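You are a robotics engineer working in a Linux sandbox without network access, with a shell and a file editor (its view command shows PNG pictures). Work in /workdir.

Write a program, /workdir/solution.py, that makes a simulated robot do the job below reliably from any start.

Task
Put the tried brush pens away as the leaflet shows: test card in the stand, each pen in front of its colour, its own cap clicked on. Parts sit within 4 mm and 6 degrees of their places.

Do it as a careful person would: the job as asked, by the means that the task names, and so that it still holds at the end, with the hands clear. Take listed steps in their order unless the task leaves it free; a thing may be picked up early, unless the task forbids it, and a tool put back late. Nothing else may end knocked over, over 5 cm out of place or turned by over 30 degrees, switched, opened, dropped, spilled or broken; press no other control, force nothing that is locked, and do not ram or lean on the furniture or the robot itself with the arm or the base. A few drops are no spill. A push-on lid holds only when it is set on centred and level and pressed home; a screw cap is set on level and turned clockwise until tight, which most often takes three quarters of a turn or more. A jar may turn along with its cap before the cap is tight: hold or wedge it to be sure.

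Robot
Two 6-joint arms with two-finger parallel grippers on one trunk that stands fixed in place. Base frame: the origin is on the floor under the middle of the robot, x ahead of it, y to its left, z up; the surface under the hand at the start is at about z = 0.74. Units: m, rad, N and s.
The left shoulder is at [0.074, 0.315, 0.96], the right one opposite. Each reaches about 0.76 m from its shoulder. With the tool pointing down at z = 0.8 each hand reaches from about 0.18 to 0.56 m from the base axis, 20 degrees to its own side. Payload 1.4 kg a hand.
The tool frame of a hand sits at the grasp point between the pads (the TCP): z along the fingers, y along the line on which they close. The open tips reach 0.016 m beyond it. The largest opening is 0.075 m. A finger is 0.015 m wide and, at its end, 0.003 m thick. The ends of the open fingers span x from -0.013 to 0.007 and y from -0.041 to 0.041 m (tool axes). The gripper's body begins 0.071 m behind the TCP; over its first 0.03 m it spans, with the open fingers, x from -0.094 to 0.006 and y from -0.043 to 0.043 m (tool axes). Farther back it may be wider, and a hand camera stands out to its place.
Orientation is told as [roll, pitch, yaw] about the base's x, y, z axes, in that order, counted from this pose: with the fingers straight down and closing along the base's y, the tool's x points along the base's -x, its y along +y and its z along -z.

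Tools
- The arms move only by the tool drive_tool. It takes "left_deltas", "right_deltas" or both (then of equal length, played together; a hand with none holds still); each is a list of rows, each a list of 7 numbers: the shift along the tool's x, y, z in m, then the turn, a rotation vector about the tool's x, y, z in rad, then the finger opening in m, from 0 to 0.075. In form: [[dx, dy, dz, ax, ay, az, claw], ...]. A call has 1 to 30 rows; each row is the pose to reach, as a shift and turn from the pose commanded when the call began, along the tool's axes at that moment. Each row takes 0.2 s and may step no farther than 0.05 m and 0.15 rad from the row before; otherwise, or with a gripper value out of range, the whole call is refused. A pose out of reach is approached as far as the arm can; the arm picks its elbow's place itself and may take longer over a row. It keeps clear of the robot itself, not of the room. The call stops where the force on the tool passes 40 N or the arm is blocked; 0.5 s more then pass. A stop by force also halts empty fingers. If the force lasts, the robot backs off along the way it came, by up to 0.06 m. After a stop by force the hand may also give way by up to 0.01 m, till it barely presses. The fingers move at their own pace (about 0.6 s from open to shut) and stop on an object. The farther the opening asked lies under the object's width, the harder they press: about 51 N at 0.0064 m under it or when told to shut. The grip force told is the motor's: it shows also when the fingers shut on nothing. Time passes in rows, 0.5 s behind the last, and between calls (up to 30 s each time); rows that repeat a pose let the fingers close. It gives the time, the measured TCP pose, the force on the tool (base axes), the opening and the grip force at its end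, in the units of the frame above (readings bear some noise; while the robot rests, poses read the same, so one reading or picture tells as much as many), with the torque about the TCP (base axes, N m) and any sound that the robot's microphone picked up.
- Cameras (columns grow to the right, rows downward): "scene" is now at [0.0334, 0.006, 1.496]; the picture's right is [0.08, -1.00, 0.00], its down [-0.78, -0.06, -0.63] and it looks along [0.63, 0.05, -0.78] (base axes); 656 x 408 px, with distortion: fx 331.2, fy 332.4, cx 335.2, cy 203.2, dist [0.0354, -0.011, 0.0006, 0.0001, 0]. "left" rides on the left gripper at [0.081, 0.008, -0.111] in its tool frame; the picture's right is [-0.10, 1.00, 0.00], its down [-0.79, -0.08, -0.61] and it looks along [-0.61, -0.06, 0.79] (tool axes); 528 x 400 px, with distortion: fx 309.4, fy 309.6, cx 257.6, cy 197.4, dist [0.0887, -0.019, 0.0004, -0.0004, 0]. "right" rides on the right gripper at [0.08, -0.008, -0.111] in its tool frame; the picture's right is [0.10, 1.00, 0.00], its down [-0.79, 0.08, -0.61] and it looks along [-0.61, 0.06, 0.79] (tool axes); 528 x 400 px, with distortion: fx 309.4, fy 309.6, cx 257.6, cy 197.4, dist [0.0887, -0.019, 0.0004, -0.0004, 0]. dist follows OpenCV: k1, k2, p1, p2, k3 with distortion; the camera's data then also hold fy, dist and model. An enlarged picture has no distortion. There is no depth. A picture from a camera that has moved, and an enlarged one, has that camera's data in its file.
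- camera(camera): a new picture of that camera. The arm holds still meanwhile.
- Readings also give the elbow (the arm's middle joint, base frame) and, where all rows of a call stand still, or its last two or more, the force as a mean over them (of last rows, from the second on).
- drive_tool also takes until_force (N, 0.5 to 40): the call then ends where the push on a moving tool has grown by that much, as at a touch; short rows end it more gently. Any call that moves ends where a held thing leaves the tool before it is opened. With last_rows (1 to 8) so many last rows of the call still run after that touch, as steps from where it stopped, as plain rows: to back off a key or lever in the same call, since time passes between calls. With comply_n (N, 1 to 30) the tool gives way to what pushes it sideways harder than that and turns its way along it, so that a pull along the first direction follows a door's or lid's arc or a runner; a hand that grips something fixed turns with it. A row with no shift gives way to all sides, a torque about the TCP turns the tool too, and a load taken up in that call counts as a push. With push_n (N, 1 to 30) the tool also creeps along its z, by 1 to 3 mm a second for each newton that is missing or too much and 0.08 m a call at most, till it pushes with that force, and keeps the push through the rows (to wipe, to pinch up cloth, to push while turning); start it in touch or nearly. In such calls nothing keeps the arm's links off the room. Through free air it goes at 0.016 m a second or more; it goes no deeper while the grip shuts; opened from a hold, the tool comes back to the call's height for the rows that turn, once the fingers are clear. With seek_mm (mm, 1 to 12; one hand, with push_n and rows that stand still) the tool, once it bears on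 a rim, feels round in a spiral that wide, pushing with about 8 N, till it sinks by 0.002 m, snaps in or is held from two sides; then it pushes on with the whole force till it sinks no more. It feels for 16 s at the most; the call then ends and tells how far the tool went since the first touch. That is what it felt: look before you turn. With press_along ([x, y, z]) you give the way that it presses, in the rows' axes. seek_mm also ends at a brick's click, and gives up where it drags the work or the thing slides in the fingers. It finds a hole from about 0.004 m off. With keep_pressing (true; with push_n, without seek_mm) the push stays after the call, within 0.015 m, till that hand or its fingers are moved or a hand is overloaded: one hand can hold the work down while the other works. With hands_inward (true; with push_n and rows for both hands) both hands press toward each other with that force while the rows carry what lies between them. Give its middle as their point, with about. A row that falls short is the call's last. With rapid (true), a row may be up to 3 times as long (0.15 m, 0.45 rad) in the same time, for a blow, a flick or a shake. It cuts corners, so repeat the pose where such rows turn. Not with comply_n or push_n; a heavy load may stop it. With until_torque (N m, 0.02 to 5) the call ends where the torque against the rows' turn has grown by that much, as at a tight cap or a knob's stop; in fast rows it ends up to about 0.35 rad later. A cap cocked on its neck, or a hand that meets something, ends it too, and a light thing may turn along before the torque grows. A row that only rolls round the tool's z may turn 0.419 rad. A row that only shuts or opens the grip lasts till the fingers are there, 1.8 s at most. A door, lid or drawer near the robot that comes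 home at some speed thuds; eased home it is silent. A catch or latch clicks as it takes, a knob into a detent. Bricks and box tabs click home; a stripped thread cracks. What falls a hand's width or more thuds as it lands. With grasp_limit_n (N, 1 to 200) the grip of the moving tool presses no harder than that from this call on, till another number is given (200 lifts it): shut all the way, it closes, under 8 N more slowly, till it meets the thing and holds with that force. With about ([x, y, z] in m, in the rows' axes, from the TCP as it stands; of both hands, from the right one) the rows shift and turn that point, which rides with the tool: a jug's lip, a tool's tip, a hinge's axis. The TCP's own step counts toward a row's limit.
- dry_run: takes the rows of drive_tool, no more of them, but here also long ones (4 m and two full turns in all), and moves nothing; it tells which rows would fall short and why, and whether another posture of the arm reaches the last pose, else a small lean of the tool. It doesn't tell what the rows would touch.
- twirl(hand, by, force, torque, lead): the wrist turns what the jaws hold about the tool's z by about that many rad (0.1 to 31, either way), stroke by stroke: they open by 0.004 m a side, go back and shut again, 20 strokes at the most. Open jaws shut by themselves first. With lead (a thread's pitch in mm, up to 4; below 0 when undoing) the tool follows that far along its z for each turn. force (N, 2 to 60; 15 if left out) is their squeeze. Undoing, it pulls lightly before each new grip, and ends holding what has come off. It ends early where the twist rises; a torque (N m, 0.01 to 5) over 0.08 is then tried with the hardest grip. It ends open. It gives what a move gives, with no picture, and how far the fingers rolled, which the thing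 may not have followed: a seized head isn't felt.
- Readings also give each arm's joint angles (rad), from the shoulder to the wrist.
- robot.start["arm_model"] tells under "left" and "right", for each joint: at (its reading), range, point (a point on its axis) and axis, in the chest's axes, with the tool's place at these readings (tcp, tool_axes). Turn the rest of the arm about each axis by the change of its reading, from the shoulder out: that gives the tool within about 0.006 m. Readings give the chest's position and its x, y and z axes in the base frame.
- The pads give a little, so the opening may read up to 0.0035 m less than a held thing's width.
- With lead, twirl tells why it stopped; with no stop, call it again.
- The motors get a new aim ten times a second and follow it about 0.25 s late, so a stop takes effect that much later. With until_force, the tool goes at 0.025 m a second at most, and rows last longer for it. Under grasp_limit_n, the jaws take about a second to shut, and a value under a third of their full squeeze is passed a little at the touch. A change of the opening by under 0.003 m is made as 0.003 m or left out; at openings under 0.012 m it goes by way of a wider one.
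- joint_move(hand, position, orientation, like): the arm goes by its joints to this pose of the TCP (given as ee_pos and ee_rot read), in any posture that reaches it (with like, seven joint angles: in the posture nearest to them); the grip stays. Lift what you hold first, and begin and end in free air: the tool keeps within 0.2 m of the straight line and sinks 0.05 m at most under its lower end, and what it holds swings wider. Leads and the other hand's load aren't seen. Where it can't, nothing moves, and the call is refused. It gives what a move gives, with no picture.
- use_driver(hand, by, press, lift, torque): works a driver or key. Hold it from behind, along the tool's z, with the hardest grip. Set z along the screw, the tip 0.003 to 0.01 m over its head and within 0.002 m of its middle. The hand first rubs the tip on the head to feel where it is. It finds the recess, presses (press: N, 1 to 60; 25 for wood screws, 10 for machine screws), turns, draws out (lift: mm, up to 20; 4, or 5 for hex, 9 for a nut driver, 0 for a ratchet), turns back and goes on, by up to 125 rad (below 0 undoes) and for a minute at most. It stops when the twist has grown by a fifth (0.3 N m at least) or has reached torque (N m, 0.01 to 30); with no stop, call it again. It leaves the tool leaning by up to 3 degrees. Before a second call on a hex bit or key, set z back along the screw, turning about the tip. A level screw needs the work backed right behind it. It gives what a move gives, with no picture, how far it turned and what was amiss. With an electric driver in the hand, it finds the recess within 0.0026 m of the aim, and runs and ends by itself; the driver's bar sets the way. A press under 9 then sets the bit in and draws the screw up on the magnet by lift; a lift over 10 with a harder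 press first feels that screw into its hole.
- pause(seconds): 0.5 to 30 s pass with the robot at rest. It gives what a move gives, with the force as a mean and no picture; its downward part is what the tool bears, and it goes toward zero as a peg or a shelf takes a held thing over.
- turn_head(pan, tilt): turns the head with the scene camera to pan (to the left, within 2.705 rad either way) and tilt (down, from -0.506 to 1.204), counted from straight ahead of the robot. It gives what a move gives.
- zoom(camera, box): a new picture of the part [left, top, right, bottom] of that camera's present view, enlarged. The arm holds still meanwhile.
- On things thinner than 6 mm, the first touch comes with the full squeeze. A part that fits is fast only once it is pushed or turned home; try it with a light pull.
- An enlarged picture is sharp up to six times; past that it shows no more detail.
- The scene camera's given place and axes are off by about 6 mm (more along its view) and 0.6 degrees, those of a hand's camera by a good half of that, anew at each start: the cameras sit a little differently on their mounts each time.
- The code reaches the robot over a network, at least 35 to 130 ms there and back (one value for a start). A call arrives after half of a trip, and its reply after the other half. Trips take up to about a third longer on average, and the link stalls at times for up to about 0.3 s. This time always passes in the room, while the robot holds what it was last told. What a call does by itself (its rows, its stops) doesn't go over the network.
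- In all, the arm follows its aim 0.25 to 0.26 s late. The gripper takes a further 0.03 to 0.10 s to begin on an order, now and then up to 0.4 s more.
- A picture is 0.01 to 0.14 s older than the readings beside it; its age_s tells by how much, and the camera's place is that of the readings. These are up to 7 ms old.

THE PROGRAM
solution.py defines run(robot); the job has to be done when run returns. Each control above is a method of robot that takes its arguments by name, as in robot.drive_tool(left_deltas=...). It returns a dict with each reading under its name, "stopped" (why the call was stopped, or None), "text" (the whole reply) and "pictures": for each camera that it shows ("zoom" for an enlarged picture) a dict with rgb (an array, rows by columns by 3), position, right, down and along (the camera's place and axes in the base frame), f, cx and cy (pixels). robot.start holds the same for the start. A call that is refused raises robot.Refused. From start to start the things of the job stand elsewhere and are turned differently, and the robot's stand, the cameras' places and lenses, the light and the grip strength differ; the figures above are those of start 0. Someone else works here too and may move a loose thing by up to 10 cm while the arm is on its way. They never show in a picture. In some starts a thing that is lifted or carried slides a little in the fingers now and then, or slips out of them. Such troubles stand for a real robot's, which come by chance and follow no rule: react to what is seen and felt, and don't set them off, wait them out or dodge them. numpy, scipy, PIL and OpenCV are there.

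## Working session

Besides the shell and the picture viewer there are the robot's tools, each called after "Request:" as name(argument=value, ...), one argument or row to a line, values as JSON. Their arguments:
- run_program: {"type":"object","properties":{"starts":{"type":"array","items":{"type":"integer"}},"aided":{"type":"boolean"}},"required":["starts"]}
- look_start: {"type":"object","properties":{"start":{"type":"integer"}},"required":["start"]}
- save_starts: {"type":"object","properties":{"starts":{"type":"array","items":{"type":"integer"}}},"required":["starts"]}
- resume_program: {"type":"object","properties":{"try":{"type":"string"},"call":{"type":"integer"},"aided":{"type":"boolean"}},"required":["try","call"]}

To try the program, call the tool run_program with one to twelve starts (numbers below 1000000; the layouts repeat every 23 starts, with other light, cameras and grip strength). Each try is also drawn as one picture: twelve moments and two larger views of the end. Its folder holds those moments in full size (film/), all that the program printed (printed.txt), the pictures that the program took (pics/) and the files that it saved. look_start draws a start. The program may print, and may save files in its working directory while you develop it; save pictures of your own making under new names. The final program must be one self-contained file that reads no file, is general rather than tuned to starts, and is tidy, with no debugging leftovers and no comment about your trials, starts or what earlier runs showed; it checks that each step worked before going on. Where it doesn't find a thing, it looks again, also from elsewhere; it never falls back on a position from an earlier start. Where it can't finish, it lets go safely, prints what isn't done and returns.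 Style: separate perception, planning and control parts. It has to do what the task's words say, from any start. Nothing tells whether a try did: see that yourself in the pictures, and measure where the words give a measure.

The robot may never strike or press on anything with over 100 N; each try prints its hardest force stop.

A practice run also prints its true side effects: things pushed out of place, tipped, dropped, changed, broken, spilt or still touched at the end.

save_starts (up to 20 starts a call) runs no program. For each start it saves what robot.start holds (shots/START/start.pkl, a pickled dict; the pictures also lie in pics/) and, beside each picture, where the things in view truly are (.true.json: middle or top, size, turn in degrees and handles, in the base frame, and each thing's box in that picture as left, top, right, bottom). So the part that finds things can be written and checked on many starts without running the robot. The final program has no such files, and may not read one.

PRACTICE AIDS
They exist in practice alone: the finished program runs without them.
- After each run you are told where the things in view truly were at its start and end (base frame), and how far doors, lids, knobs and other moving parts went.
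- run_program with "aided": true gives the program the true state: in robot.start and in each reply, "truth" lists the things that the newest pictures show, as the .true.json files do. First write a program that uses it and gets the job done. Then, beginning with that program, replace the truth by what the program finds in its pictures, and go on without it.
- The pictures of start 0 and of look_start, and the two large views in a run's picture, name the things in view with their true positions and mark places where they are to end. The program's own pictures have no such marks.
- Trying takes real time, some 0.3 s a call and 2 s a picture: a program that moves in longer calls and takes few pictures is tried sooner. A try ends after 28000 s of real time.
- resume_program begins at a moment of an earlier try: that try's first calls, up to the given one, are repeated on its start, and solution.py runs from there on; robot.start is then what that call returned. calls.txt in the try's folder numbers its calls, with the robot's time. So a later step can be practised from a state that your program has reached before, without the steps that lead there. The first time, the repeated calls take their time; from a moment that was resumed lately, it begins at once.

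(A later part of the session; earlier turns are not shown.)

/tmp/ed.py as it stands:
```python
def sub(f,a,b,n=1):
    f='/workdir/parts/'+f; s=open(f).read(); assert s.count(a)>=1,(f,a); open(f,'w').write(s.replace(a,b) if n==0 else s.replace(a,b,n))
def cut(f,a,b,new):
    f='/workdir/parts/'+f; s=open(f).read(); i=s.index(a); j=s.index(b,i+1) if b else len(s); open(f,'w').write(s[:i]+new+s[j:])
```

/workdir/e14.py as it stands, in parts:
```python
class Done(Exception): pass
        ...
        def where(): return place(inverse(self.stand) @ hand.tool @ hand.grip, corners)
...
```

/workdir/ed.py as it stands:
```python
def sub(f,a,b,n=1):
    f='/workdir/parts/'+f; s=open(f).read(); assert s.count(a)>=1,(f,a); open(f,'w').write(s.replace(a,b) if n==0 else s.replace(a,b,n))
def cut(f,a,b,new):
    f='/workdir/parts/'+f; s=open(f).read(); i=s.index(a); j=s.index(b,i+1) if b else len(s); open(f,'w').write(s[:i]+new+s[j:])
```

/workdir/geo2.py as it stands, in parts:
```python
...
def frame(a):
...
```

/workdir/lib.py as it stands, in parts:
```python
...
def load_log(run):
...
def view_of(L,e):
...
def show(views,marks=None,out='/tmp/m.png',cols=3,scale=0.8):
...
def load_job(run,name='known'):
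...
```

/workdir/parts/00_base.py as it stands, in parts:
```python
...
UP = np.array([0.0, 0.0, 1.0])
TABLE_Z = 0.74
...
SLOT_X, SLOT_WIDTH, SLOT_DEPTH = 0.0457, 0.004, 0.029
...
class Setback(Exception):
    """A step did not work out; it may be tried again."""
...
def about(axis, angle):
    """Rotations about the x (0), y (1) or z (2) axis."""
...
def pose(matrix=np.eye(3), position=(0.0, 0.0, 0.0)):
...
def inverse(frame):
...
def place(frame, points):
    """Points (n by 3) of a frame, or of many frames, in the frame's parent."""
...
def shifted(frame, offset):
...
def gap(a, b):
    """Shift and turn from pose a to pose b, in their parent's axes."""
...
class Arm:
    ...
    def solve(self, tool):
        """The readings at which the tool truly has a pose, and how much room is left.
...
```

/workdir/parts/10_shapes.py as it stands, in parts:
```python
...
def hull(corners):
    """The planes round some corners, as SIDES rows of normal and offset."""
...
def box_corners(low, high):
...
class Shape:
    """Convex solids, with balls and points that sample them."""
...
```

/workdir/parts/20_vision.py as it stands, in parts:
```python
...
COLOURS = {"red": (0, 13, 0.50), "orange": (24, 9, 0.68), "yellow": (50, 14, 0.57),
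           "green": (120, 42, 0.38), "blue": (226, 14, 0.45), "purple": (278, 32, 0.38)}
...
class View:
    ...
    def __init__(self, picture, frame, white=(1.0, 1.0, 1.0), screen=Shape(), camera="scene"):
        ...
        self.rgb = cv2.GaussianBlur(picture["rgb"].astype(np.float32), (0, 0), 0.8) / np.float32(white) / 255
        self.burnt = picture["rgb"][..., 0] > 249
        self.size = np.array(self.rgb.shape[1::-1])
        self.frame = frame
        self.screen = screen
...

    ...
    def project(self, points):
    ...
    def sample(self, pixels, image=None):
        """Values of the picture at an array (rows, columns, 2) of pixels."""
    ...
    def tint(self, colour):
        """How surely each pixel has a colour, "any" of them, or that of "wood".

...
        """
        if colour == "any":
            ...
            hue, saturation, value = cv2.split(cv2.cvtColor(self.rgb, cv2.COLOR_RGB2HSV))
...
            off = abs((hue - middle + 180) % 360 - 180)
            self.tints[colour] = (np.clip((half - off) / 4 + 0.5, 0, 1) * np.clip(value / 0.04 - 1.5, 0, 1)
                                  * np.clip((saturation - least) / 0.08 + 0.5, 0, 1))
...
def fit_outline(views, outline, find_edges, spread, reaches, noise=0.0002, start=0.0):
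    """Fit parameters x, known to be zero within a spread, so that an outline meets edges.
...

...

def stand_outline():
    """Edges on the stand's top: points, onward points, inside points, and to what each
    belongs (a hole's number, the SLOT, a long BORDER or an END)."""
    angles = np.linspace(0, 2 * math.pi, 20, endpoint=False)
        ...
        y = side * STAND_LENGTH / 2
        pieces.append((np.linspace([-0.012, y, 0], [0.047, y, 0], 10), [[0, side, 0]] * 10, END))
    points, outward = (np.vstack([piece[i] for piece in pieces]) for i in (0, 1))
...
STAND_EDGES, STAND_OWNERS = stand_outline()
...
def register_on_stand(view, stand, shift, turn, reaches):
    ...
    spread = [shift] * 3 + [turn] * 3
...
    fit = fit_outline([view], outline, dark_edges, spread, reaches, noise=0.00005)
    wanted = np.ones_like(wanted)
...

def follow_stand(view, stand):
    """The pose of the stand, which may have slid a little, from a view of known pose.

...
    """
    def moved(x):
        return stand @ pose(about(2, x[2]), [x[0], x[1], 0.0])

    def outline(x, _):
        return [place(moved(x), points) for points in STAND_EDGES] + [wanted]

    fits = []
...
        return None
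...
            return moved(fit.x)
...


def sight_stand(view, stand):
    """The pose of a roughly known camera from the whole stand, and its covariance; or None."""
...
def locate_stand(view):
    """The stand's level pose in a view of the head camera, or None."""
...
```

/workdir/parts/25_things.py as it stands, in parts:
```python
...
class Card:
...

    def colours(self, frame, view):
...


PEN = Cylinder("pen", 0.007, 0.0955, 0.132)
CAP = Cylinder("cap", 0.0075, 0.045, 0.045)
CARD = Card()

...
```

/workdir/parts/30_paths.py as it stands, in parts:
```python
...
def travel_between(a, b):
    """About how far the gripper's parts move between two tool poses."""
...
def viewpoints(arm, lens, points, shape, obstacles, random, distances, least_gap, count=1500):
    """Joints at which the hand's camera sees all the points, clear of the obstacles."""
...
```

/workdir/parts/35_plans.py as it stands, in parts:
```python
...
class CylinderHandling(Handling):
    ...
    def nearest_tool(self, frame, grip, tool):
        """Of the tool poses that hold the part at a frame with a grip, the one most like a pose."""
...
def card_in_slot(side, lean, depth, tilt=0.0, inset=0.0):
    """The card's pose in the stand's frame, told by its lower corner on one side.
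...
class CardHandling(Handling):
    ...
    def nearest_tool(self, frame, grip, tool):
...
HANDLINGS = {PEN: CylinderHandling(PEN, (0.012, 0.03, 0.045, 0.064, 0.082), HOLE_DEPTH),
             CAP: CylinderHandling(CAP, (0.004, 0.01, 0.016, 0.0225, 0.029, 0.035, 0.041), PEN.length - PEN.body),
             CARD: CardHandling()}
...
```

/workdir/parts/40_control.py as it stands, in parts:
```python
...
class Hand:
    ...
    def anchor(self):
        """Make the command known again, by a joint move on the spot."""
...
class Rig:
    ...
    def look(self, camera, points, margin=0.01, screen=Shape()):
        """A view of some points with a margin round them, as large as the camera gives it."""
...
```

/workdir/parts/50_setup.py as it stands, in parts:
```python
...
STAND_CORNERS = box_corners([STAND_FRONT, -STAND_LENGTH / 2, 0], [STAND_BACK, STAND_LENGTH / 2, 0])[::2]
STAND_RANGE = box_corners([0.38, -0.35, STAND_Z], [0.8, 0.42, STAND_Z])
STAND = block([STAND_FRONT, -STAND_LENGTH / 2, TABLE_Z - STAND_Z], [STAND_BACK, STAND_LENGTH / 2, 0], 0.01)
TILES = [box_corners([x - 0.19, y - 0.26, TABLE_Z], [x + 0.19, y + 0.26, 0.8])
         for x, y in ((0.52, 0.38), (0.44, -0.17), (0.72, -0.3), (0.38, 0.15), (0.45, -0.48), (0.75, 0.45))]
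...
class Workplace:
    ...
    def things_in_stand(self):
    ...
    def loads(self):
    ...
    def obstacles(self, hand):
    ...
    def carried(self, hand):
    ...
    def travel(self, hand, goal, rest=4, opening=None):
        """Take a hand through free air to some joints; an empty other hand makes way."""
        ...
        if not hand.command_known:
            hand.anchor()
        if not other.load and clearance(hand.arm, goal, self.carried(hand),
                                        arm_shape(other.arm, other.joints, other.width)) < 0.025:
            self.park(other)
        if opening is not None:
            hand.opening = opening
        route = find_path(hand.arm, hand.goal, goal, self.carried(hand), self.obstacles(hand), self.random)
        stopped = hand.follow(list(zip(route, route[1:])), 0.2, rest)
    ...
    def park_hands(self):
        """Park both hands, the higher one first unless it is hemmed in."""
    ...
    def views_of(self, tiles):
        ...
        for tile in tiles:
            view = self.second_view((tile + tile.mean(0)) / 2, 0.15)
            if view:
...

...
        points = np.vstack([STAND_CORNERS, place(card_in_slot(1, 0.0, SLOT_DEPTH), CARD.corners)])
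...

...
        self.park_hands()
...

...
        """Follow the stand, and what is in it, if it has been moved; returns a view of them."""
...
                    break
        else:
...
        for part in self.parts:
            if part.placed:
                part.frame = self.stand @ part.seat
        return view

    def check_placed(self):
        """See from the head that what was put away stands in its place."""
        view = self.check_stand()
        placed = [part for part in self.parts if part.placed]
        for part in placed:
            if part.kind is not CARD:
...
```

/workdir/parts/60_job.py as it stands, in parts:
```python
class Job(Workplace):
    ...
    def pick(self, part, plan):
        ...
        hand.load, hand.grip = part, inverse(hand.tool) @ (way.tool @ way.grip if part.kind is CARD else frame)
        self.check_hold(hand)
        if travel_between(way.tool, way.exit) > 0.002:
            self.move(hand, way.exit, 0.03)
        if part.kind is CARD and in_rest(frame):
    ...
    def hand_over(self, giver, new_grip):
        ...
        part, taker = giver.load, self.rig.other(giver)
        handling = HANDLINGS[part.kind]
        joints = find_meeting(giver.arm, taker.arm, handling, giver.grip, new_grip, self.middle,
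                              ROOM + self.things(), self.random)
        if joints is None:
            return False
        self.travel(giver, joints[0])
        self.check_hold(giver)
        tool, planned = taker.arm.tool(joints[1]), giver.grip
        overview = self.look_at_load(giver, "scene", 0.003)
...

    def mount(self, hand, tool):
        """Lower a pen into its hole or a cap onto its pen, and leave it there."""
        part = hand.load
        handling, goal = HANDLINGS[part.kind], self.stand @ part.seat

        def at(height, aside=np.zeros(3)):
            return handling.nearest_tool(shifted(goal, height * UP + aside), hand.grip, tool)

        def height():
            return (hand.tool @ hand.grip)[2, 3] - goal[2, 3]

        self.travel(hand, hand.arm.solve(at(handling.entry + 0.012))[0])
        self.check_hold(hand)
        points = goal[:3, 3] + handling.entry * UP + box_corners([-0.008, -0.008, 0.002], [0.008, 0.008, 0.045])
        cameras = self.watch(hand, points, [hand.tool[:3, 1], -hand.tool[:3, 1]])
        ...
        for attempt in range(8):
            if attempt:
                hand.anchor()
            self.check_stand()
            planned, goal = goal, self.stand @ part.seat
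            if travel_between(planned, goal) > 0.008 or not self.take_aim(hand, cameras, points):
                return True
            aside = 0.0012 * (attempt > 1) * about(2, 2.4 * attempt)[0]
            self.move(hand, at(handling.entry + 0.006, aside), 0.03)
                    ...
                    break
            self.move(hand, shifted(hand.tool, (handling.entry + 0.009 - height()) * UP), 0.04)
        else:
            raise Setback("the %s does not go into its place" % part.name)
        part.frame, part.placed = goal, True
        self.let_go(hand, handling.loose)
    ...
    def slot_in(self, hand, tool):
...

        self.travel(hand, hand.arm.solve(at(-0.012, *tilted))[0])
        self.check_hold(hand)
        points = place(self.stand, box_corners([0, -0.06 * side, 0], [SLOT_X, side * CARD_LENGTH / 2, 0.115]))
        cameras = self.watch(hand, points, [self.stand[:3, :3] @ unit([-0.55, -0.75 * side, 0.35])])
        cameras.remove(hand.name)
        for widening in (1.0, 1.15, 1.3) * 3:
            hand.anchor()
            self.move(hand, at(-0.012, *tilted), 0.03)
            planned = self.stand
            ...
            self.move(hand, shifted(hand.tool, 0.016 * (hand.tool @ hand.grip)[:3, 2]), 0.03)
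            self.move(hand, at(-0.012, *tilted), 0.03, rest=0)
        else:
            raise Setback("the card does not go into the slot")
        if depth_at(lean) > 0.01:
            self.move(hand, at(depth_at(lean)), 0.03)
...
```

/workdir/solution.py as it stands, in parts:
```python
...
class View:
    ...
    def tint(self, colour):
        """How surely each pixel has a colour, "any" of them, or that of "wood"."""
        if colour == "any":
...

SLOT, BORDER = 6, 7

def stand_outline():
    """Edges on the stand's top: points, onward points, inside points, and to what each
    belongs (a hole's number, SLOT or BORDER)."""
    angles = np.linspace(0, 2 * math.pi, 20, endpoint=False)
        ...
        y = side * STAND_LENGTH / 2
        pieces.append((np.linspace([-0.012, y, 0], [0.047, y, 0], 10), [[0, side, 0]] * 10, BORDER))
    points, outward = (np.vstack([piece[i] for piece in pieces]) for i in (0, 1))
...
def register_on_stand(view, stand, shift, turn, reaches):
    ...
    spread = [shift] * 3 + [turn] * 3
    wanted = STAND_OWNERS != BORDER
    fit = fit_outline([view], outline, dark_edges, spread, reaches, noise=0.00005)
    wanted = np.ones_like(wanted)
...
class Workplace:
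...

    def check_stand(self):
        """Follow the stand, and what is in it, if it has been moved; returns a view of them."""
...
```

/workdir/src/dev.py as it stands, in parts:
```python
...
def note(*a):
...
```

View /tmp/m.png

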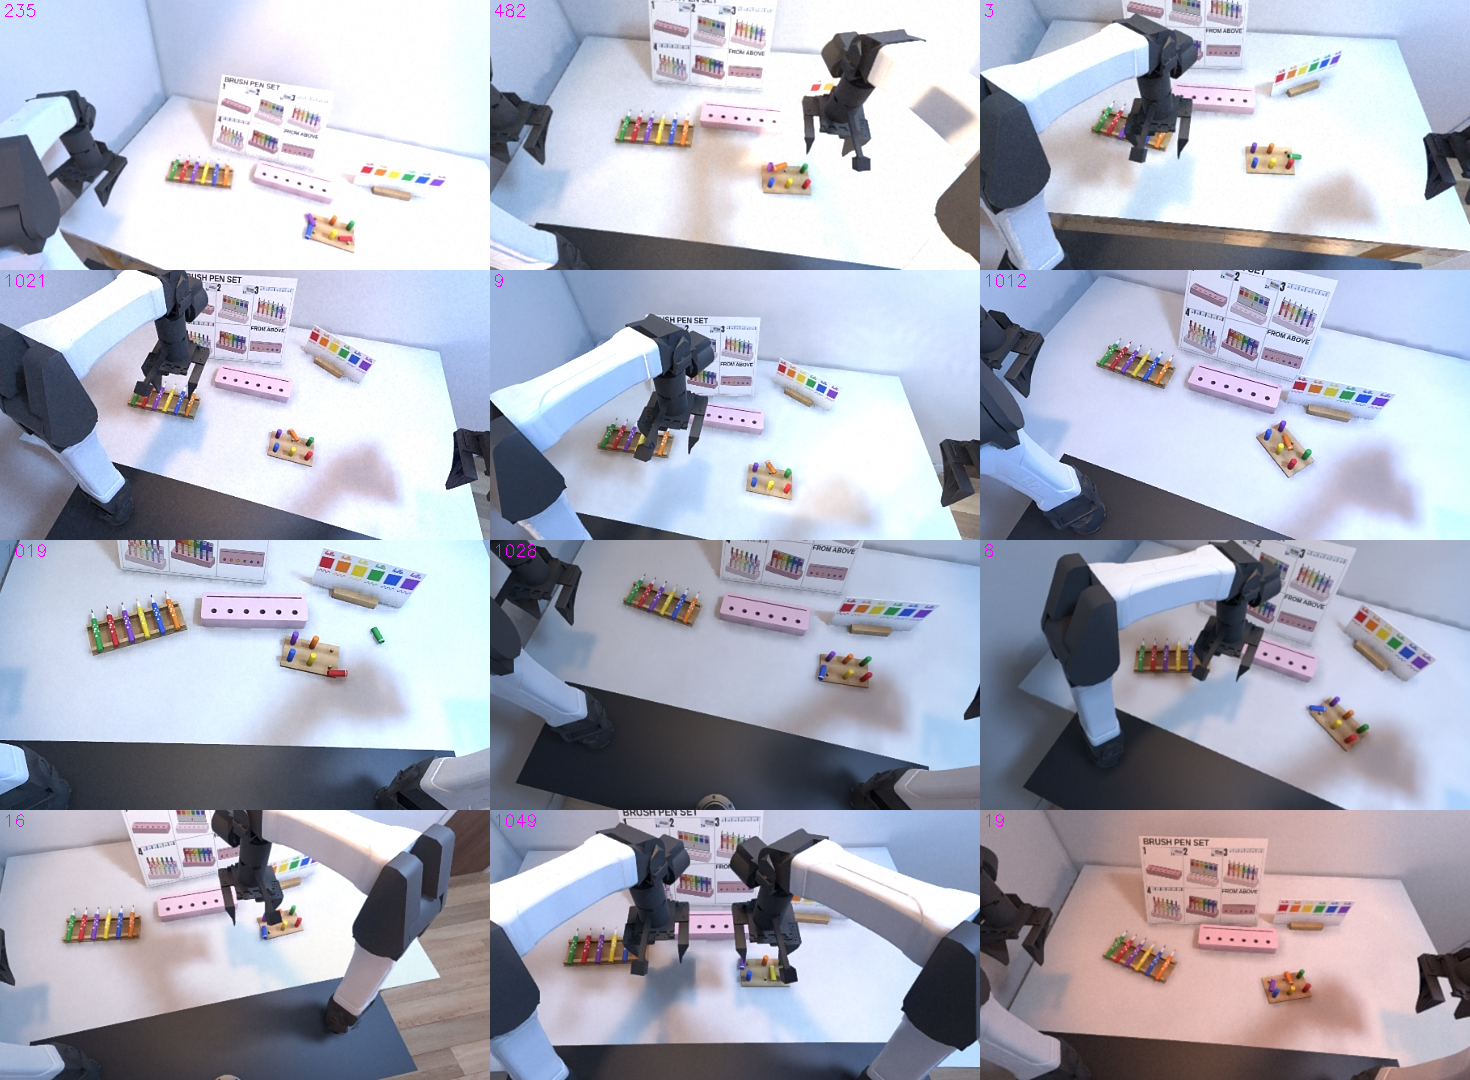

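```bash
cd /workdir && cat > p.py <<'EOF'
from ed import *
sub('20_vision.py', "        self.size = np.array(self.rgb.shape[1::-1])\n", "        self.burnt = picture[\"rgb\"][..., 0] > 249\n        self.size = np.array(self.rgb.shape[1::-1])\n")
sub('20_vision.py', '''        """How surely each pixel has a colour, "any" of them, or that of "wood"."""''', '''        """How surely each pixel has a colour, "any" of them, or that of "wood".

        Where red is burnt out, orange looks yellower than it is.
        """''')
sub('20_vision.py', "            off = abs((hue - middle + 180) % 360 - 180)\n", "            hue = np.where(self.burnt & (hue < 46), np.minimum(hue, 28), hue)\n            off = abs((hue - middle + 180) % 360 - 180)\n")
cut('25_things.py', "    def colours(self, frame, view):", "\n\nPEN = Cylinder", '''    def colours(self, frame, view):
        """The squares' colours from left to right, by the order of their hues; None unless each shows once."""
        rgb = view.sample(view.project(place(frame, self.inner)).reshape(6, 4, 2)).mean(1)
        hues, saturations, _ = cv2.cvtColor(rgb[None], cv2.COLOR_RGB2HSV)[0].T
        hues = (hues + 40) % 360 - 40
        names = [list(COLOURS)[rank] for rank in hues.argsort().argsort()]
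        misses = hues - [COLOURS[name][0] for name in names]
        plain = abs(misses).max() < 30 and np.diff(np.sort(hues)).min() > 7 and saturations.min() > 0.3
        return names if plain else None
''')
cut('20_vision.py', "def follow_stand(view, stand):", "def sight_stand(", '''def follow_stand(view, stand):
    """The pose of the stand, which may have slid a little, from a view of known pose.

    Its holes and slot tell, or else its border. If little of it shows, it is taken to have stayed;
    if it is plainly not there, the result is None.
    """
    def moved(x):
        return stand @ pose(about(2, x[2]), [x[0], x[1], 0.0])

    def outline(x, _):
        return [place(moved(x), points) for points in STAND_EDGES] + [wanted]

    fits = []
    for wanted, edges in ((STAND_OWNERS < BORDER, dark_edges), (STAND_OWNERS >= BORDER, any_edges)):
        fits.append(fit_outline([view], outline, edges, [0.004, 0.004, 0.03], (0.005, 0.003, 0.002, 0.001), 0.00005))
    inner, border = fits
    ends_sought, ends_found = (edges[0][STAND_OWNERS == END].sum() for edges in (border.sought, border.agree))
    if ends_sought >= 16 and ends_found < 5:
        return None
    for fit, least in ((inner, 38), (border, 30)):
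        if fit.count >= least and fit.support > 0.45:
            return moved(fit.x)
    plain = border.sought[0].sum() >= 15
    return None if plain and border.support < 0.45 and inner.count < 0.45 * max(inner.sought[0].sum(), 20) else stand


''')
sub('20_vision.py', "SLOT, BORDER = 6, 7", "SLOT, BORDER, END = 6, 7, 8")
sub('20_vision.py', "belongs (a hole's number, SLOT or BORDER)", "belongs (a hole's number, the SLOT, a long BORDER or an END)")
sub('20_vision.py', "[[0, side, 0]] * 10, BORDER))", "[[0, side, 0]] * 10, END))")
sub('20_vision.py', "    wanted = STAND_OWNERS != BORDER\n", "    wanted = STAND_OWNERS < BORDER\n")
cut('50_setup.py', "    def check_stand(self):", "    def check_placed(self):", '''    def look_at_stand(self, stand):
        points = np.vstack([STAND_CORNERS, place(card_in_slot(1, 0.0, SLOT_DEPTH), CARD.corners)])
        contents = self.things_in_stand().at(stand @ inverse(self.stand))
        return self.rig.look("scene", place(stand, points), 0.02, contents + self.loads())

    def stand_guesses(self):
        """Where the stand may be: where it was, or where its holes or the card in it show."""
        yield self.stand
        self.park_hands()
        yield self.stand
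        view = self.rig.look("scene", STAND_RANGE)
        yield locate_stand(view)
        if self.card.placed:
            near, height = self.card.frame[:2, 3], self.card.frame[2, 3]
            yield find_card(view, near - 0.12, near + 0.12, height)[0] @ inverse(self.card.seat)

    def check_stand(self, search=True):
        """Follow the stand, and what is in it, if it has been moved; returns a view of them."""
        for guess in self.stand_guesses() if search else [self.stand]:
            if guess is not None:
                view = self.look_at_stand(guess)
                stand = follow_stand(view, guess)
                note('stand', stand is not None and mm(gap(self.stand, stand)[[0, 1, 5]]))  #D
                if stand is not None:
                    break
        else:
            raise StandGone("the stand is not where it was")
        self.stand, self.furniture["stand"] = stand, STAND.at(stand)
        for part in self.parts:
            if part.placed:
                part.frame = self.stand @ part.seat
        return view

''')
EOF
python3 p.py; sed -n '/^def viewpoints/,/^def most_telling/p' parts/30_paths.py; cat > a.py <<'EOF'
from lib import *
d=sorted(glob.glob('runs/024_start470/state_*'),key=lambda f:int(f.split('_')[-1][:-4]))[0]
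job=load_job('024_start470',d.split('_')[-1][:-4])
for unk in (0,1):
  if unk: job.furniture['unknown']=Shape(hull(box_corners([0.25, -0.7, TABLE_Z], [1.0, 0.7, 0.87])))
  for tile in TILES:
   for sh in (2,4):
    pts=tile.mean(0)+(tile-tile.mean(0))/sh
    print([len(viewpoints(h.arm, job.rig.lenses[h.name], pts, job.carried(h), job.obstacles(h), job.random, (0.17, 0.4), 0.03, 6000)) for h in job.rig.hands.values()],end=' ')
  print()
EOF
python3 a.py
```

```text
def viewpoints(arm, lens, points, shape, obstacles, random, distances, least_gap, count=1500):
    """Joints at which the hand's camera sees all the points, clear of the obstacles."""
    target = points.mean(0)
    bearing = math.atan2(*(arm.origin - target)[1::-1]) + random.uniform(-1.4, 1.4, count)
    height = random.uniform(0.35, 1.5, count)
    toward = np.c_[np.cos(bearing) * np.cos(height), np.sin(bearing) * np.cos(height), np.sin(height)]
    eyes = target + toward * random.uniform(*distances, (count, 1))
    tools = looking_at(arm, target, eyes, random.uniform(-2.2, 2.2, count), random.uniform(0.0, 0.45, count))
    q, room = arm.solve(tools)
    q, tools = q[room > 0.12], tools[room > 0.12]
    pixels = project_with_lens(lens, place(inverse(tools @ arm.mount), points))
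    size = np.array(lens["rgb"].shape[1::-1])
    inside = ((pixels > 25) & (pixels < size - 25)).all((1, 2))
    q, local = q[inside], place(inverse(tools[inside]), points)
    hidden = shape.hides(arm.mount[:3, 3], local.reshape(-1, 3), 0.004).reshape(local.shape[:2])
    q = q[~hidden.any(1)]
    return q[clearance(arm, q, shape, obstacles, least_gap + 0.005) > least_gap]


def most_telling(arm, taken, options, stand):
[2, 0] [551, 95] [1, 2] [346, 560] [0, 0] [10, 312] [0, 2] [491, 420] [0, 1] [30, 482] [1, 0] [193, 0] 
[0, 0] [217, 4] [0, 1] [99, 261] [0, 0] [0, 92] [0, 0] [262, 161] [0, 0] [0, 284] [0, 0] [27, 0] 
```

```bash
cd /workdir && cat > p.py <<'EOF'
from ed import *
cut('50_setup.py', "    def look_at_stand(self, stand):", "    def check_placed(self):", '''    def look_at_stand(self, stand):
        points = np.vstack([STAND_CORNERS, place(card_in_slot(1, 0.0, SLOT_DEPTH), CARD.corners)])
        contents = self.things_in_stand().at(stand @ inverse(self.stand))
        return self.rig.look("scene", place(stand, points), 0.02, contents + self.loads())

    def track_stand(self, guess=None):
        """Follow the stand, and what is in it, from where it was or from a guess; tells whether it is there."""
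        guess = self.stand if guess is None else guess
        stand = follow_stand(self.look_at_stand(guess), guess)
        note('stand', stand is not None and mm(gap(self.stand, stand)[[0, 1, 5]]))  #D
        if stand is not None:
            self.stand, self.furniture["stand"] = stand, STAND.at(stand)
            for part in self.parts:
                if part.placed:
                    part.frame = stand @ part.seat
        return stand is not None

    def check_stand(self):
        """With the hands out of the way, find the stand where it was, or by its holes or its card."""
        self.park_hands()
        if self.track_stand():
            return
        view = self.rig.look("scene", STAND_RANGE)
        guess = locate_stand(view)
        if guess is None and self.card.placed:
            near, height = self.card.frame[:2, 3], self.card.frame[2, 3]
            guess = find_card(view, near - 0.12, near + 0.12, height)[0] @ inverse(self.card.seat)
        if guess is not None:
            self.track_stand(guess)

''')
sub('50_setup.py', "        view = self.check_stand()\n", "        view = self.look_at_stand(self.stand)\n")
sub('50_setup.py', "        self.park_hands()\n        self.check_placed()\n", "        self.check_stand()\n        self.check_placed()\n")
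sub('50_setup.py', "self.second_view((tile + tile.mean(0)) / 2, 0.15)", "self.second_view((tile + 3 * tile.mean(0)) / 4, 0.25)")
sub('60_job.py', "    def mount(self, hand, tool):", '''    def hover(self, hand, tool):
        """Bring a held part to over the stand; tells whether the stand has stayed meanwhile."""
        planned, q = self.stand, hand.arm.solve(tool)[0]
        self.travel(hand, q)
        hidden = not self.track_stand()
        if hidden:
            self.check_stand()
        stayed = travel_between(planned, self.stand) < 0.008
        if hidden and stayed:
            self.travel(hand, q)
        self.check_hold(hand)
        return stayed

    def start_afresh(self, hand):
        """Before another try at the stand, see that it is still there."""
        hand.anchor()
        if not self.track_stand():
            raise Setback("the stand is not where it was")

    def mount(self, hand, tool):''')
sub('60_job.py', '''        self.travel(hand, hand.arm.solve(at(handling.entry + 0.012))[0])
        self.check_hold(hand)
        points = goal[:3, 3] + handling.entry * UP''', '''        if not self.hover(hand, at(handling.entry + 0.012)):
            return True
        points = (self.stand @ part.seat)[:3, 3] + handling.entry * UP''')
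sub('60_job.py', '''        points = (self.stand @ part.seat)[:3, 3] + handling.entry * UP + box_corners([-0.008, -0.008, 0.002], [0.008, 0.008, 0.045])''',
'''        points = place(self.stand @ part.seat, box_corners([-0.008, -0.008, 0.002], [0.008, 0.008, 0.045]))
        points += handling.entry * UP''')
sub('60_job.py', '''        handling, goal = HANDLINGS[part.kind], self.stand @ part.seat

        def at(height, aside=np.zeros(3)):
            return handling.nearest_tool(shifted(goal, height * UP + aside), hand.grip, tool)

        def height():
            return (hand.tool @ hand.grip)[2, 3] - goal[2, 3]
''', '''        handling = HANDLINGS[part.kind]

        def at(height, aside=np.zeros(3)):
            return handling.nearest_tool(shifted(self.stand @ part.seat, height * UP + aside), hand.grip, tool)

        def height():
            return (hand.tool @ hand.grip - self.stand @ part.seat)[2, 3]
''')
sub('60_job.py', '''            if attempt:
                hand.anchor()
            self.check_stand()
            planned, goal = goal, self.stand @ part.seat
            if travel_between(planned, goal) > 0.008 or not self.take_aim(hand, cameras, points):
                return True
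''', '''            if not self.take_aim(hand, cameras, points):
                return True
''')
sub('60_job.py', '''(handling.entry + 0.009 - height()) * UP), 0.04)
''', '''(handling.entry + 0.009 - height()) * UP), 0.04)
            self.start_afresh(hand)
''')
sub('60_job.py', "part.frame, part.placed = goal, True", "part.frame, part.placed = self.stand @ part.seat, True")
sub('60_job.py', '''                self.check_hold(hand)
                self.check_stand()
''', '''                self.check_hold(hand)
                self.track_stand()
''')
sub('60_job.py', '''        self.travel(hand, hand.arm.solve(at(-0.012, *tilted))[0])
        self.check_hold(hand)
''', '''        if not self.hover(hand, at(-0.012, *tilted)):
            return True
''')
sub('60_job.py', '''            hand.anchor()
            self.move(hand, at(-0.012, *tilted), 0.03)
            planned = self.stand
            self.check_stand()
            if travel_between(planned, self.stand) > 0.008 or not aimed():
                return True
''', '''            if not aimed():
                return True
''')
sub('60_job.py', '''            self.move(hand, at(-0.012, *tilted), 0.03, rest=0)
''', '''            self.move(hand, at(-0.012, *tilted), 0.03, rest=0)
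            self.start_afresh(hand)
            self.move(hand, at(-0.012, *tilted), 0.03)
''')
sub('60_job.py', '''        cameras.remove(hand.name)
''', '''        cameras.remove(hand.name)
        hand.anchor()
        self.move(hand, at(-0.012, *tilted), 0.03)
''')
EOF
python3 p.py; for d in runs/024_*; do echo $d $(grep -c "depths" $d/notes.txt) $(grep -c " down " $d/notes.txt) $(grep -c "stand False" $d/notes.txt); [ $d != runs/024_start462 ] && grep -h "SETBACK\|NOT SEATED" $d/notes.txt | cut -c1-110; done
```

```text
runs/024_start461 3 14 9
runs/024_start462 1 52 46
runs/024_start463 2 36 25
#891 1514s SETBACK the blue cap is not where it was 
#906 1533s SETBACK the blue cap is not where it was 
#920 1553s SETBACK the blue cap is not where it was 
#938 1584s SETBACK the purple cap is not where it was 
#956 1615s SETBACK the purple cap is not where it was 
#974 1647s SETBACK the purple cap is not where it was 
#990 1670s SETBACK the blue cap is not where it was 
#1012 1710s SETBACK the blue cap is not where it was 
#1039 1754s SETBACK the blue cap does not show in the right hand 
#1042 1757s SETBACK the blue cap does not show in the right hand 
#1045 1760s SETBACK the blue cap does not show in the right hand 
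runs/024_start465 1 12 10
runs/024_start466 4 14 11
runs/024_start469 1 27 30
runs/024_start470 2 13 8
#105 220s SETBACK out of the right hand's reach 
runs/024_start471 1 55 46
#125 251s SETBACK the left hand's fingers have met something 
#510 801s SETBACK the yellow pen does not go into its place 
#596 0s SETBACK the yellow pen does not show in the right hand 
runs/024_start475 1 14 7
runs/024_start477 1 17 20
#607 0s SETBACK the purple cap does not show in the right hand 
#615 0s SETBACK the purple cap does not show in the right hand 
#623 0s SETBACK the purple cap does not show in the right hand 
#631 0s SETBACK the purple cap does not show in the right hand 
runs/024_start480 2 38 31
#363 671s SETBACK the yellow pen does not go into its place 
#652 1152s SETBACK the red cap does not go into its place 
#957 1682s SETBACK the blue cap does not go into its place 
runs/024_start482 0 0 0
```

```bash
cd /workdir && awk '{n=substr($1,2)+0} n>=885 && n<=1075' runs/024_start463/notes.txt | grep -v " stand \|state" | cut -c1-150 | head -44; cat > a.py <<'EOF'
from lib import *
L=load_log('024_start463'); V=[view_of(L,e) for e in L['views'] if e['n'] in (888,889,890,891,905,906,937,938,1036,1037,1038,1039)][:12]
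show(V,cols=4,scale=0.55)
EOF
python3 a.py
```

```text
#891 1514s   seen False (array([-2.3,  8.8,  8.7]), 'err[ 6  2 -9] tilt 79.5/22')
#891 1514s SETBACK the blue cap is not where it was 
#891 1514s DONE blue cap False ([0.424, -0.094, 0.772], 22)
#903 1527s seek blue cap 1.14 err[  9  -5 -14] tilt 67.3/22
#906 1533s   seen False (array([-1.2,  9.1,  5.8]), 'err[  7   2 -11] tilt 74.1/22')
#906 1533s SETBACK the blue cap is not where it was 
#906 1533s DONE blue cap False ([0.424, -0.094, 0.772], 22)
#917 1547s seek blue cap 1.09 err[  8  -3 -14] tilt 75.1/22
#920 1553s   seen False (array([-46.8,   0.9,   9.9]), 'err[  5   1 -11] tilt 93.2/22')
#920 1553s SETBACK the blue cap is not where it was 
#920 1553s DONE blue cap False ([0.424, -0.094, 0.772], 22)
#932 1568s seek blue cap 1.18 err[  9  -3 -14] tilt 67.3/22
#938 1584s   seen False (array([-0.6,  1.2, -1.3]), 'err[  8  -1 -14] tilt 105.2/20')
#938 1584s SETBACK the purple cap is not where it was 
#938 1584s DONE purple cap False ([0.474, -0.095, 0.772], 20)
#950 1600s seek purple cap 1.16 err[  8  -3 -12] tilt 106.1/20
#956 1615s   seen False (array([ 1.7,  0.5, -4.8]), 'err[ 11  -2 -15] tilt 101.3/20')
#956 1615s SETBACK the purple cap is not where it was 
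#956 1615s DONE purple cap False ([0.474, -0.095, 0.772], 20)
#968 1632s seek purple cap 1.16 err[  8  -3 -12] tilt 105.9/20
#974 1647s   seen False (array([1.5, 0.3, 0.7]), 'err[ 10  -3 -11] tilt 106.3/20')
#974 1647s SETBACK the purple cap is not where it was 
#974 1647s DONE purple cap False ([0.474, -0.095, 0.772], 20)
#985 1662s seek purple cap 1.15 err[  9  -4 -13] tilt 105.9/20
#988 1668s   seen True (array([-4.7, 11.5,  6.6]), 'err[  6   2 -10] tilt 74.7/22')
#990 1670s   seen False (array([-46.4,  -9.4,  13.6]), 'err[ 2  3 -5] tilt 96.7/22')
#990 1670s SETBACK the blue cap is not where it was 
#990 1670s DONE blue cap False ([0.422, -0.092, 0.772], 22)
#1003 1686s seek blue cap 1.16 err[ 12  -5 -18] tilt 118.4/22
#1009 1702s   seen True (array([35.3, 15.5, -7. ]), 'err[  6   2 -12] tilt 82.6/22')
#1012 1710s   seen False (array([-46.7, -19.8,   5.9]), 'err[  5  11 -11] tilt 96.4/22')
#1012 1710s SETBACK the blue cap is not where it was 
#1012 1710s DONE blue cap False ([0.419, -0.106, 0.772], 22)
#1024 1727s seek blue cap 1.19 err[  7  -4 -12] tilt 70.2/19
#1027 1734s   seen True (array([0.5, 5. , 9.9]), 'err[ 6  0 -7] tilt 83.8/19')
#1029 1736s   seen True (array([-4.4,  1. ,  4.4]), 'err[ 1  2 -3] tilt 85.6/19')
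#1029 1736s pick blue cap right 1.78 phi135 s41 0.033 dip 49
#1032 1744s   close_in right miss [-1.7 -0.6 -0.4]
#1036 1748s   grip phi135 s40 -> phi150 s37 2 0.71 err[ -7   3 -13] tilt 70.1/13
#1036 1748s put down right 1.72 phi150 s37
#1039 1754s   grip phi150 s37 -> phi151 s40 2 0.34 err[-11  16  -2] tilt 0.3/82
#1039 1754s SETBACK the blue cap does not show in the right hand 
#1039 1754s put down right 1.72 phi150 s37
#1042 1757s   grip phi150 s37 -> phi151 s41 2 0.34 err[-12  16  -3] tilt 0.3/82
```

View /tmp/m.png

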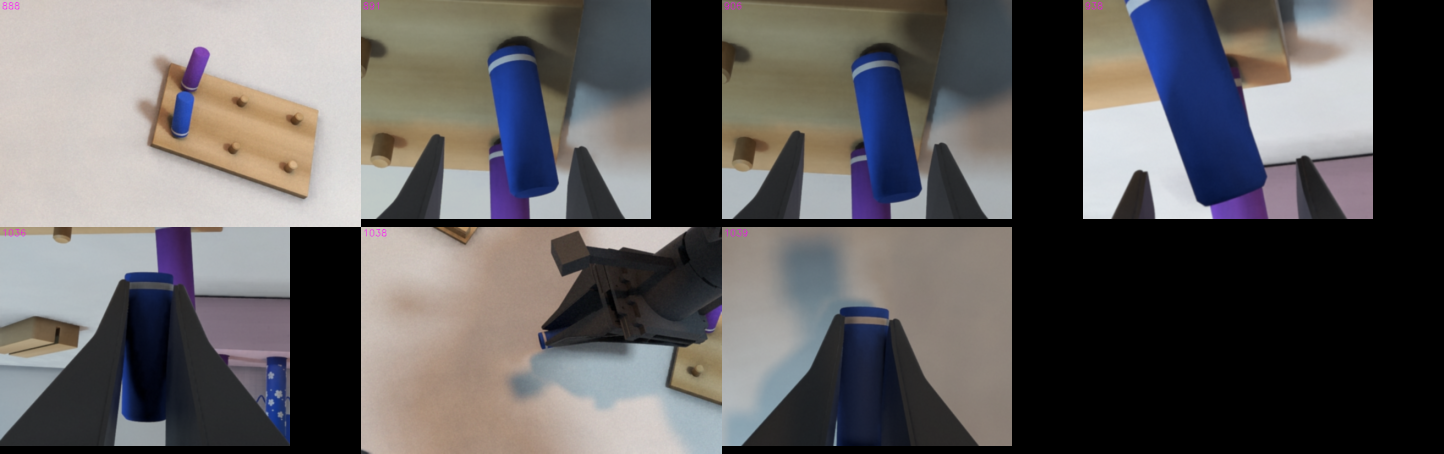

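```bash
cd /workdir && cat t21.py; python3 t21.py $(ls runs | grep ^024_ | grep -v "462\|482") 2>&1 | cut -c1-170 | head -50
```

```text
import sys,glob,pickle,numpy as np
for d in sorted(sum([glob.glob('/workdir/runs/%s_*'%r) for r in sys.argv[1:]],[])):
    try: L=pickle.load(open(d+'/log.pkl','rb'))
    except Exception: continue
    last={}; held={}
    for e in L['views']:
        for h,(n,g) in e['loads'].items(): held[n]=e['n']
        for x in e['truth'] or []:
            n=x['name']; c=np.array(x.get('centre',x.get('top',[0,0,0])))
            short='card' if 'test card' in n else n.replace(' brush pen',' pen').replace(' pen cap',' cap')
            if n in last and np.linalg.norm(c-last[n][1])>0.008 and held.get(short,-99)<last[n][0]-1:
                print(d[-12:],n,last[n][0],'->',e['n'],((c-last[n][1])*1e3).round())
            last[n]=(e['n'],c)
```

```bash
cd /workdir && python3 t21.py 024 2>&1 | cut -c1-120 | head -50; grep "pick .* cap\|DONE .* cap\|close_in" runs/024_start463/notes.txt | awk '{n=substr($1,2)+0} n>=620 && n<=890' | cut -c1-110
```

```text
024_start462 pen test card 1427 -> 1432 [-13. -54.   1.]
024_start462 red brush pen 1427 -> 1432 [-36. -69.   0.]
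024_start462 orange brush pen 1427 -> 1432 [-25. -66.   0.]
024_start462 yellow brush pen 1427 -> 1432 [ -6. -65.   0.]
024_start462 green brush pen 1427 -> 1432 [  6. -56.   1.]
024_start462 blue brush pen 1427 -> 1432 [ 13. -62.   0.]
024_start462 pink pen stand 1427 -> 1432 [-12. -61.   0.]
024_start462 red brush pen 1434 -> 1439 [-12.  -7.   0.]
024_start462 orange brush pen 1434 -> 1439 [-10.  -9.   0.]
024_start462 yellow brush pen 1434 -> 1439 [-4. -7.  0.]
024_start462 green brush pen 1434 -> 1439 [ -3. -13.  -1.]
024_start463 blue brush pen 375 -> 382 [ 9. -2.  0.]
024_start463 purple brush pen 375 -> 382 [ 9. -2.  0.]
024_start463 notched pen rest 375 -> 382 [10. -2.  0.]
024_start463 blue pen cap 776 -> 782 [14. 11.  2.]
024_start463 purple pen cap 776 -> 782 [14.  8.  2.]
024_start463 wooden peg board 776 -> 782 [7. 6. 0.]
024_start463 blue pen cap 1009 -> 1012 [ -3. -14.   0.]
024_start463 blue pen cap 1012 -> 1015 [5. 8. 0.]
024_start465 wooden card rest 85 -> 92 [-30. -11.   0.]
024_start469 green pen cap 719 -> 725 [ 8. -1.  2.]
024_start477 yellow pen cap 501 -> 507 [12.  5.  2.]
024_start477 blue pen cap 541 -> 547 [ 5. 10.  2.]
024_start477 purple pen cap 541 -> 547 [ 4. 11.  2.]
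024_start477 blue pen cap 591 -> 596 [-3. -8. -2.]
024_start480 wooden card rest 83 -> 91 [-28. -13.   0.]
#637 1065s pick red cap left 0.14 phi-135 s41 0.033 dip 44
#640 1073s   close_in left miss [-1.3 -0.2 -0.1]
#719 1212s DONE red cap True ([0.632, 0.136, 0.87], 0)
#731 1236s pick orange cap left 0.20 phi-135 s41 0.033 dip 45
#733 1242s   close_in left miss [-1.  -0.1 -1. ]
#764 1292s DONE orange cap True ([0.632, 0.093, 0.87], 0)
#777 1320s pick yellow cap left 0.25 phi-135 s41 0.033 dip 45
#779 1325s   close_in left miss [-0.9 -0.8  0.1]
#799 1360s DONE yellow cap True ([0.632, 0.052, 0.87], 0)
#821 1400s pick green cap right 2.48 phi-60 s4 0.033 dip 78
#823 1406s   close_in right miss [ 0.1  0.4 -0.8]
#837 1433s   close_in left miss [1.  0.8 2.6]
#882 1494s DONE green cap True ([0.632, 0.009, 0.87], 0)
```

```bash
cd /workdir && cat > a.py <<'EOF'
from lib import *
import re
Vs=[]
for r,lo,hi in (('024_start463',772,783),('024_start477',499,508),('024_start477',539,548),('024_start469',717,726)):
    L=load_log(r)
    for l in open(L['dir']+'/notes.txt'):
        if lo<=int(l.split()[0][1:])<=hi and ('pick' in l or 'grip' in l or 'close' in l): print(l.rstrip()[:110])
    for e in L['views']:
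        if lo<=e['n']<=hi:
            T={x['name']:x for x in e['truth']}
            b=T.get('wooden peg board'); 
            if b: print(e['n'],e['camera'],b['centre'],b.get('turn',b.get('yaw')),[(k[:3],x['tilt']) for k,x in T.items() if 'cap' in k and x['centre'][2]<0.86 and 0<x['tilt']<80])
    es=[e for e in L['views'] if lo<=e['n']<=hi]
    Vs+=[view_of(L,e) for e in es if e['camera']!='scene'][-2:]+[view_of(L,[e for e in es if e['camera']=='scene'][-1])]
show(Vs,cols=6,scale=0.42)
EOF
python3 a.py
```

```text
#777 1320s pick yellow cap left 0.25 phi-135 s41 0.033 dip 45
#779 1325s   close_in left miss [-0.9 -0.8  0.1]
#783 1329s   grip phi-135 s41 -> phi-135 s38 1 0.95 err[-7 -9  5] tilt 0.2/3
774 left [0.438, -0.153, 0.75] -87.0 []
776 left [0.438, -0.153, 0.75] -87.0 []
782 scene [0.445, -0.147, 0.75] -88.0 [('yel', 3), ('blu', 22), ('pur', 20)]
783 left [0.445, -0.147, 0.75] -88.0 [('yel', 3), ('blu', 22), ('pur', 20)]
#501 932s pick orange cap left 0.14 phi-135 s41 0.033 dip 45
#504 940s   close_in left miss [-1.2  0.7 -1.5]
#508 944s   grip phi-135 s41 -> phi-134 s42 1 0.94 err[ 3 -3 -1] tilt 0.4/1
501 left [0.44, -0.221, 0.75] -60.0 []
507 scene [0.445, -0.218, 0.75] -58.0 [('ora', 1), ('yel', 20)]
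508 left [0.445, -0.218, 0.75] -58.0 [('ora', 1), ('yel', 20)]
#542 1007s pick yellow cap right 0.45 phi-135 s35 0.033 dip 50
#544 1013s   close_in right miss [-0.1 -0.4  0.4]
#548 1017s   grip phi-135 s35 -> phi-132 s34 1 0.79 err[-1  0  5] tilt 8.1/18
539 right [0.445, -0.218, 0.75] -58.0 [('yel', 20)]
541 right [0.445, -0.218, 0.75] -58.0 [('yel', 20)]
547 scene [0.444, -0.214, 0.75] -60.0 [('yel', 18), ('blu', 22), ('pur', 23)]
548 right [0.444, -0.214, 0.75] -60.0 [('yel', 18), ('blu', 22), ('pur', 23)]
#719 1144s pick yellow cap left 0.05 phi-150 s41 0.033 dip 60
#722 1152s   close_in left miss [-1.2 -1.4  0.2]
#726 1156s   grip phi-150 s41 -> phi-153 s39 1 0.81 err[1 1 3] tilt 2.8/1
719 left [0.386, -0.095, 0.75] -91.0 []
725 scene [0.388, -0.095, 0.75] -91.0 [('yel', 1), ('gre', 17)]
726 left [0.388, -0.095, 0.75] -91.0 [('yel', 1), ('gre', 17)]
```

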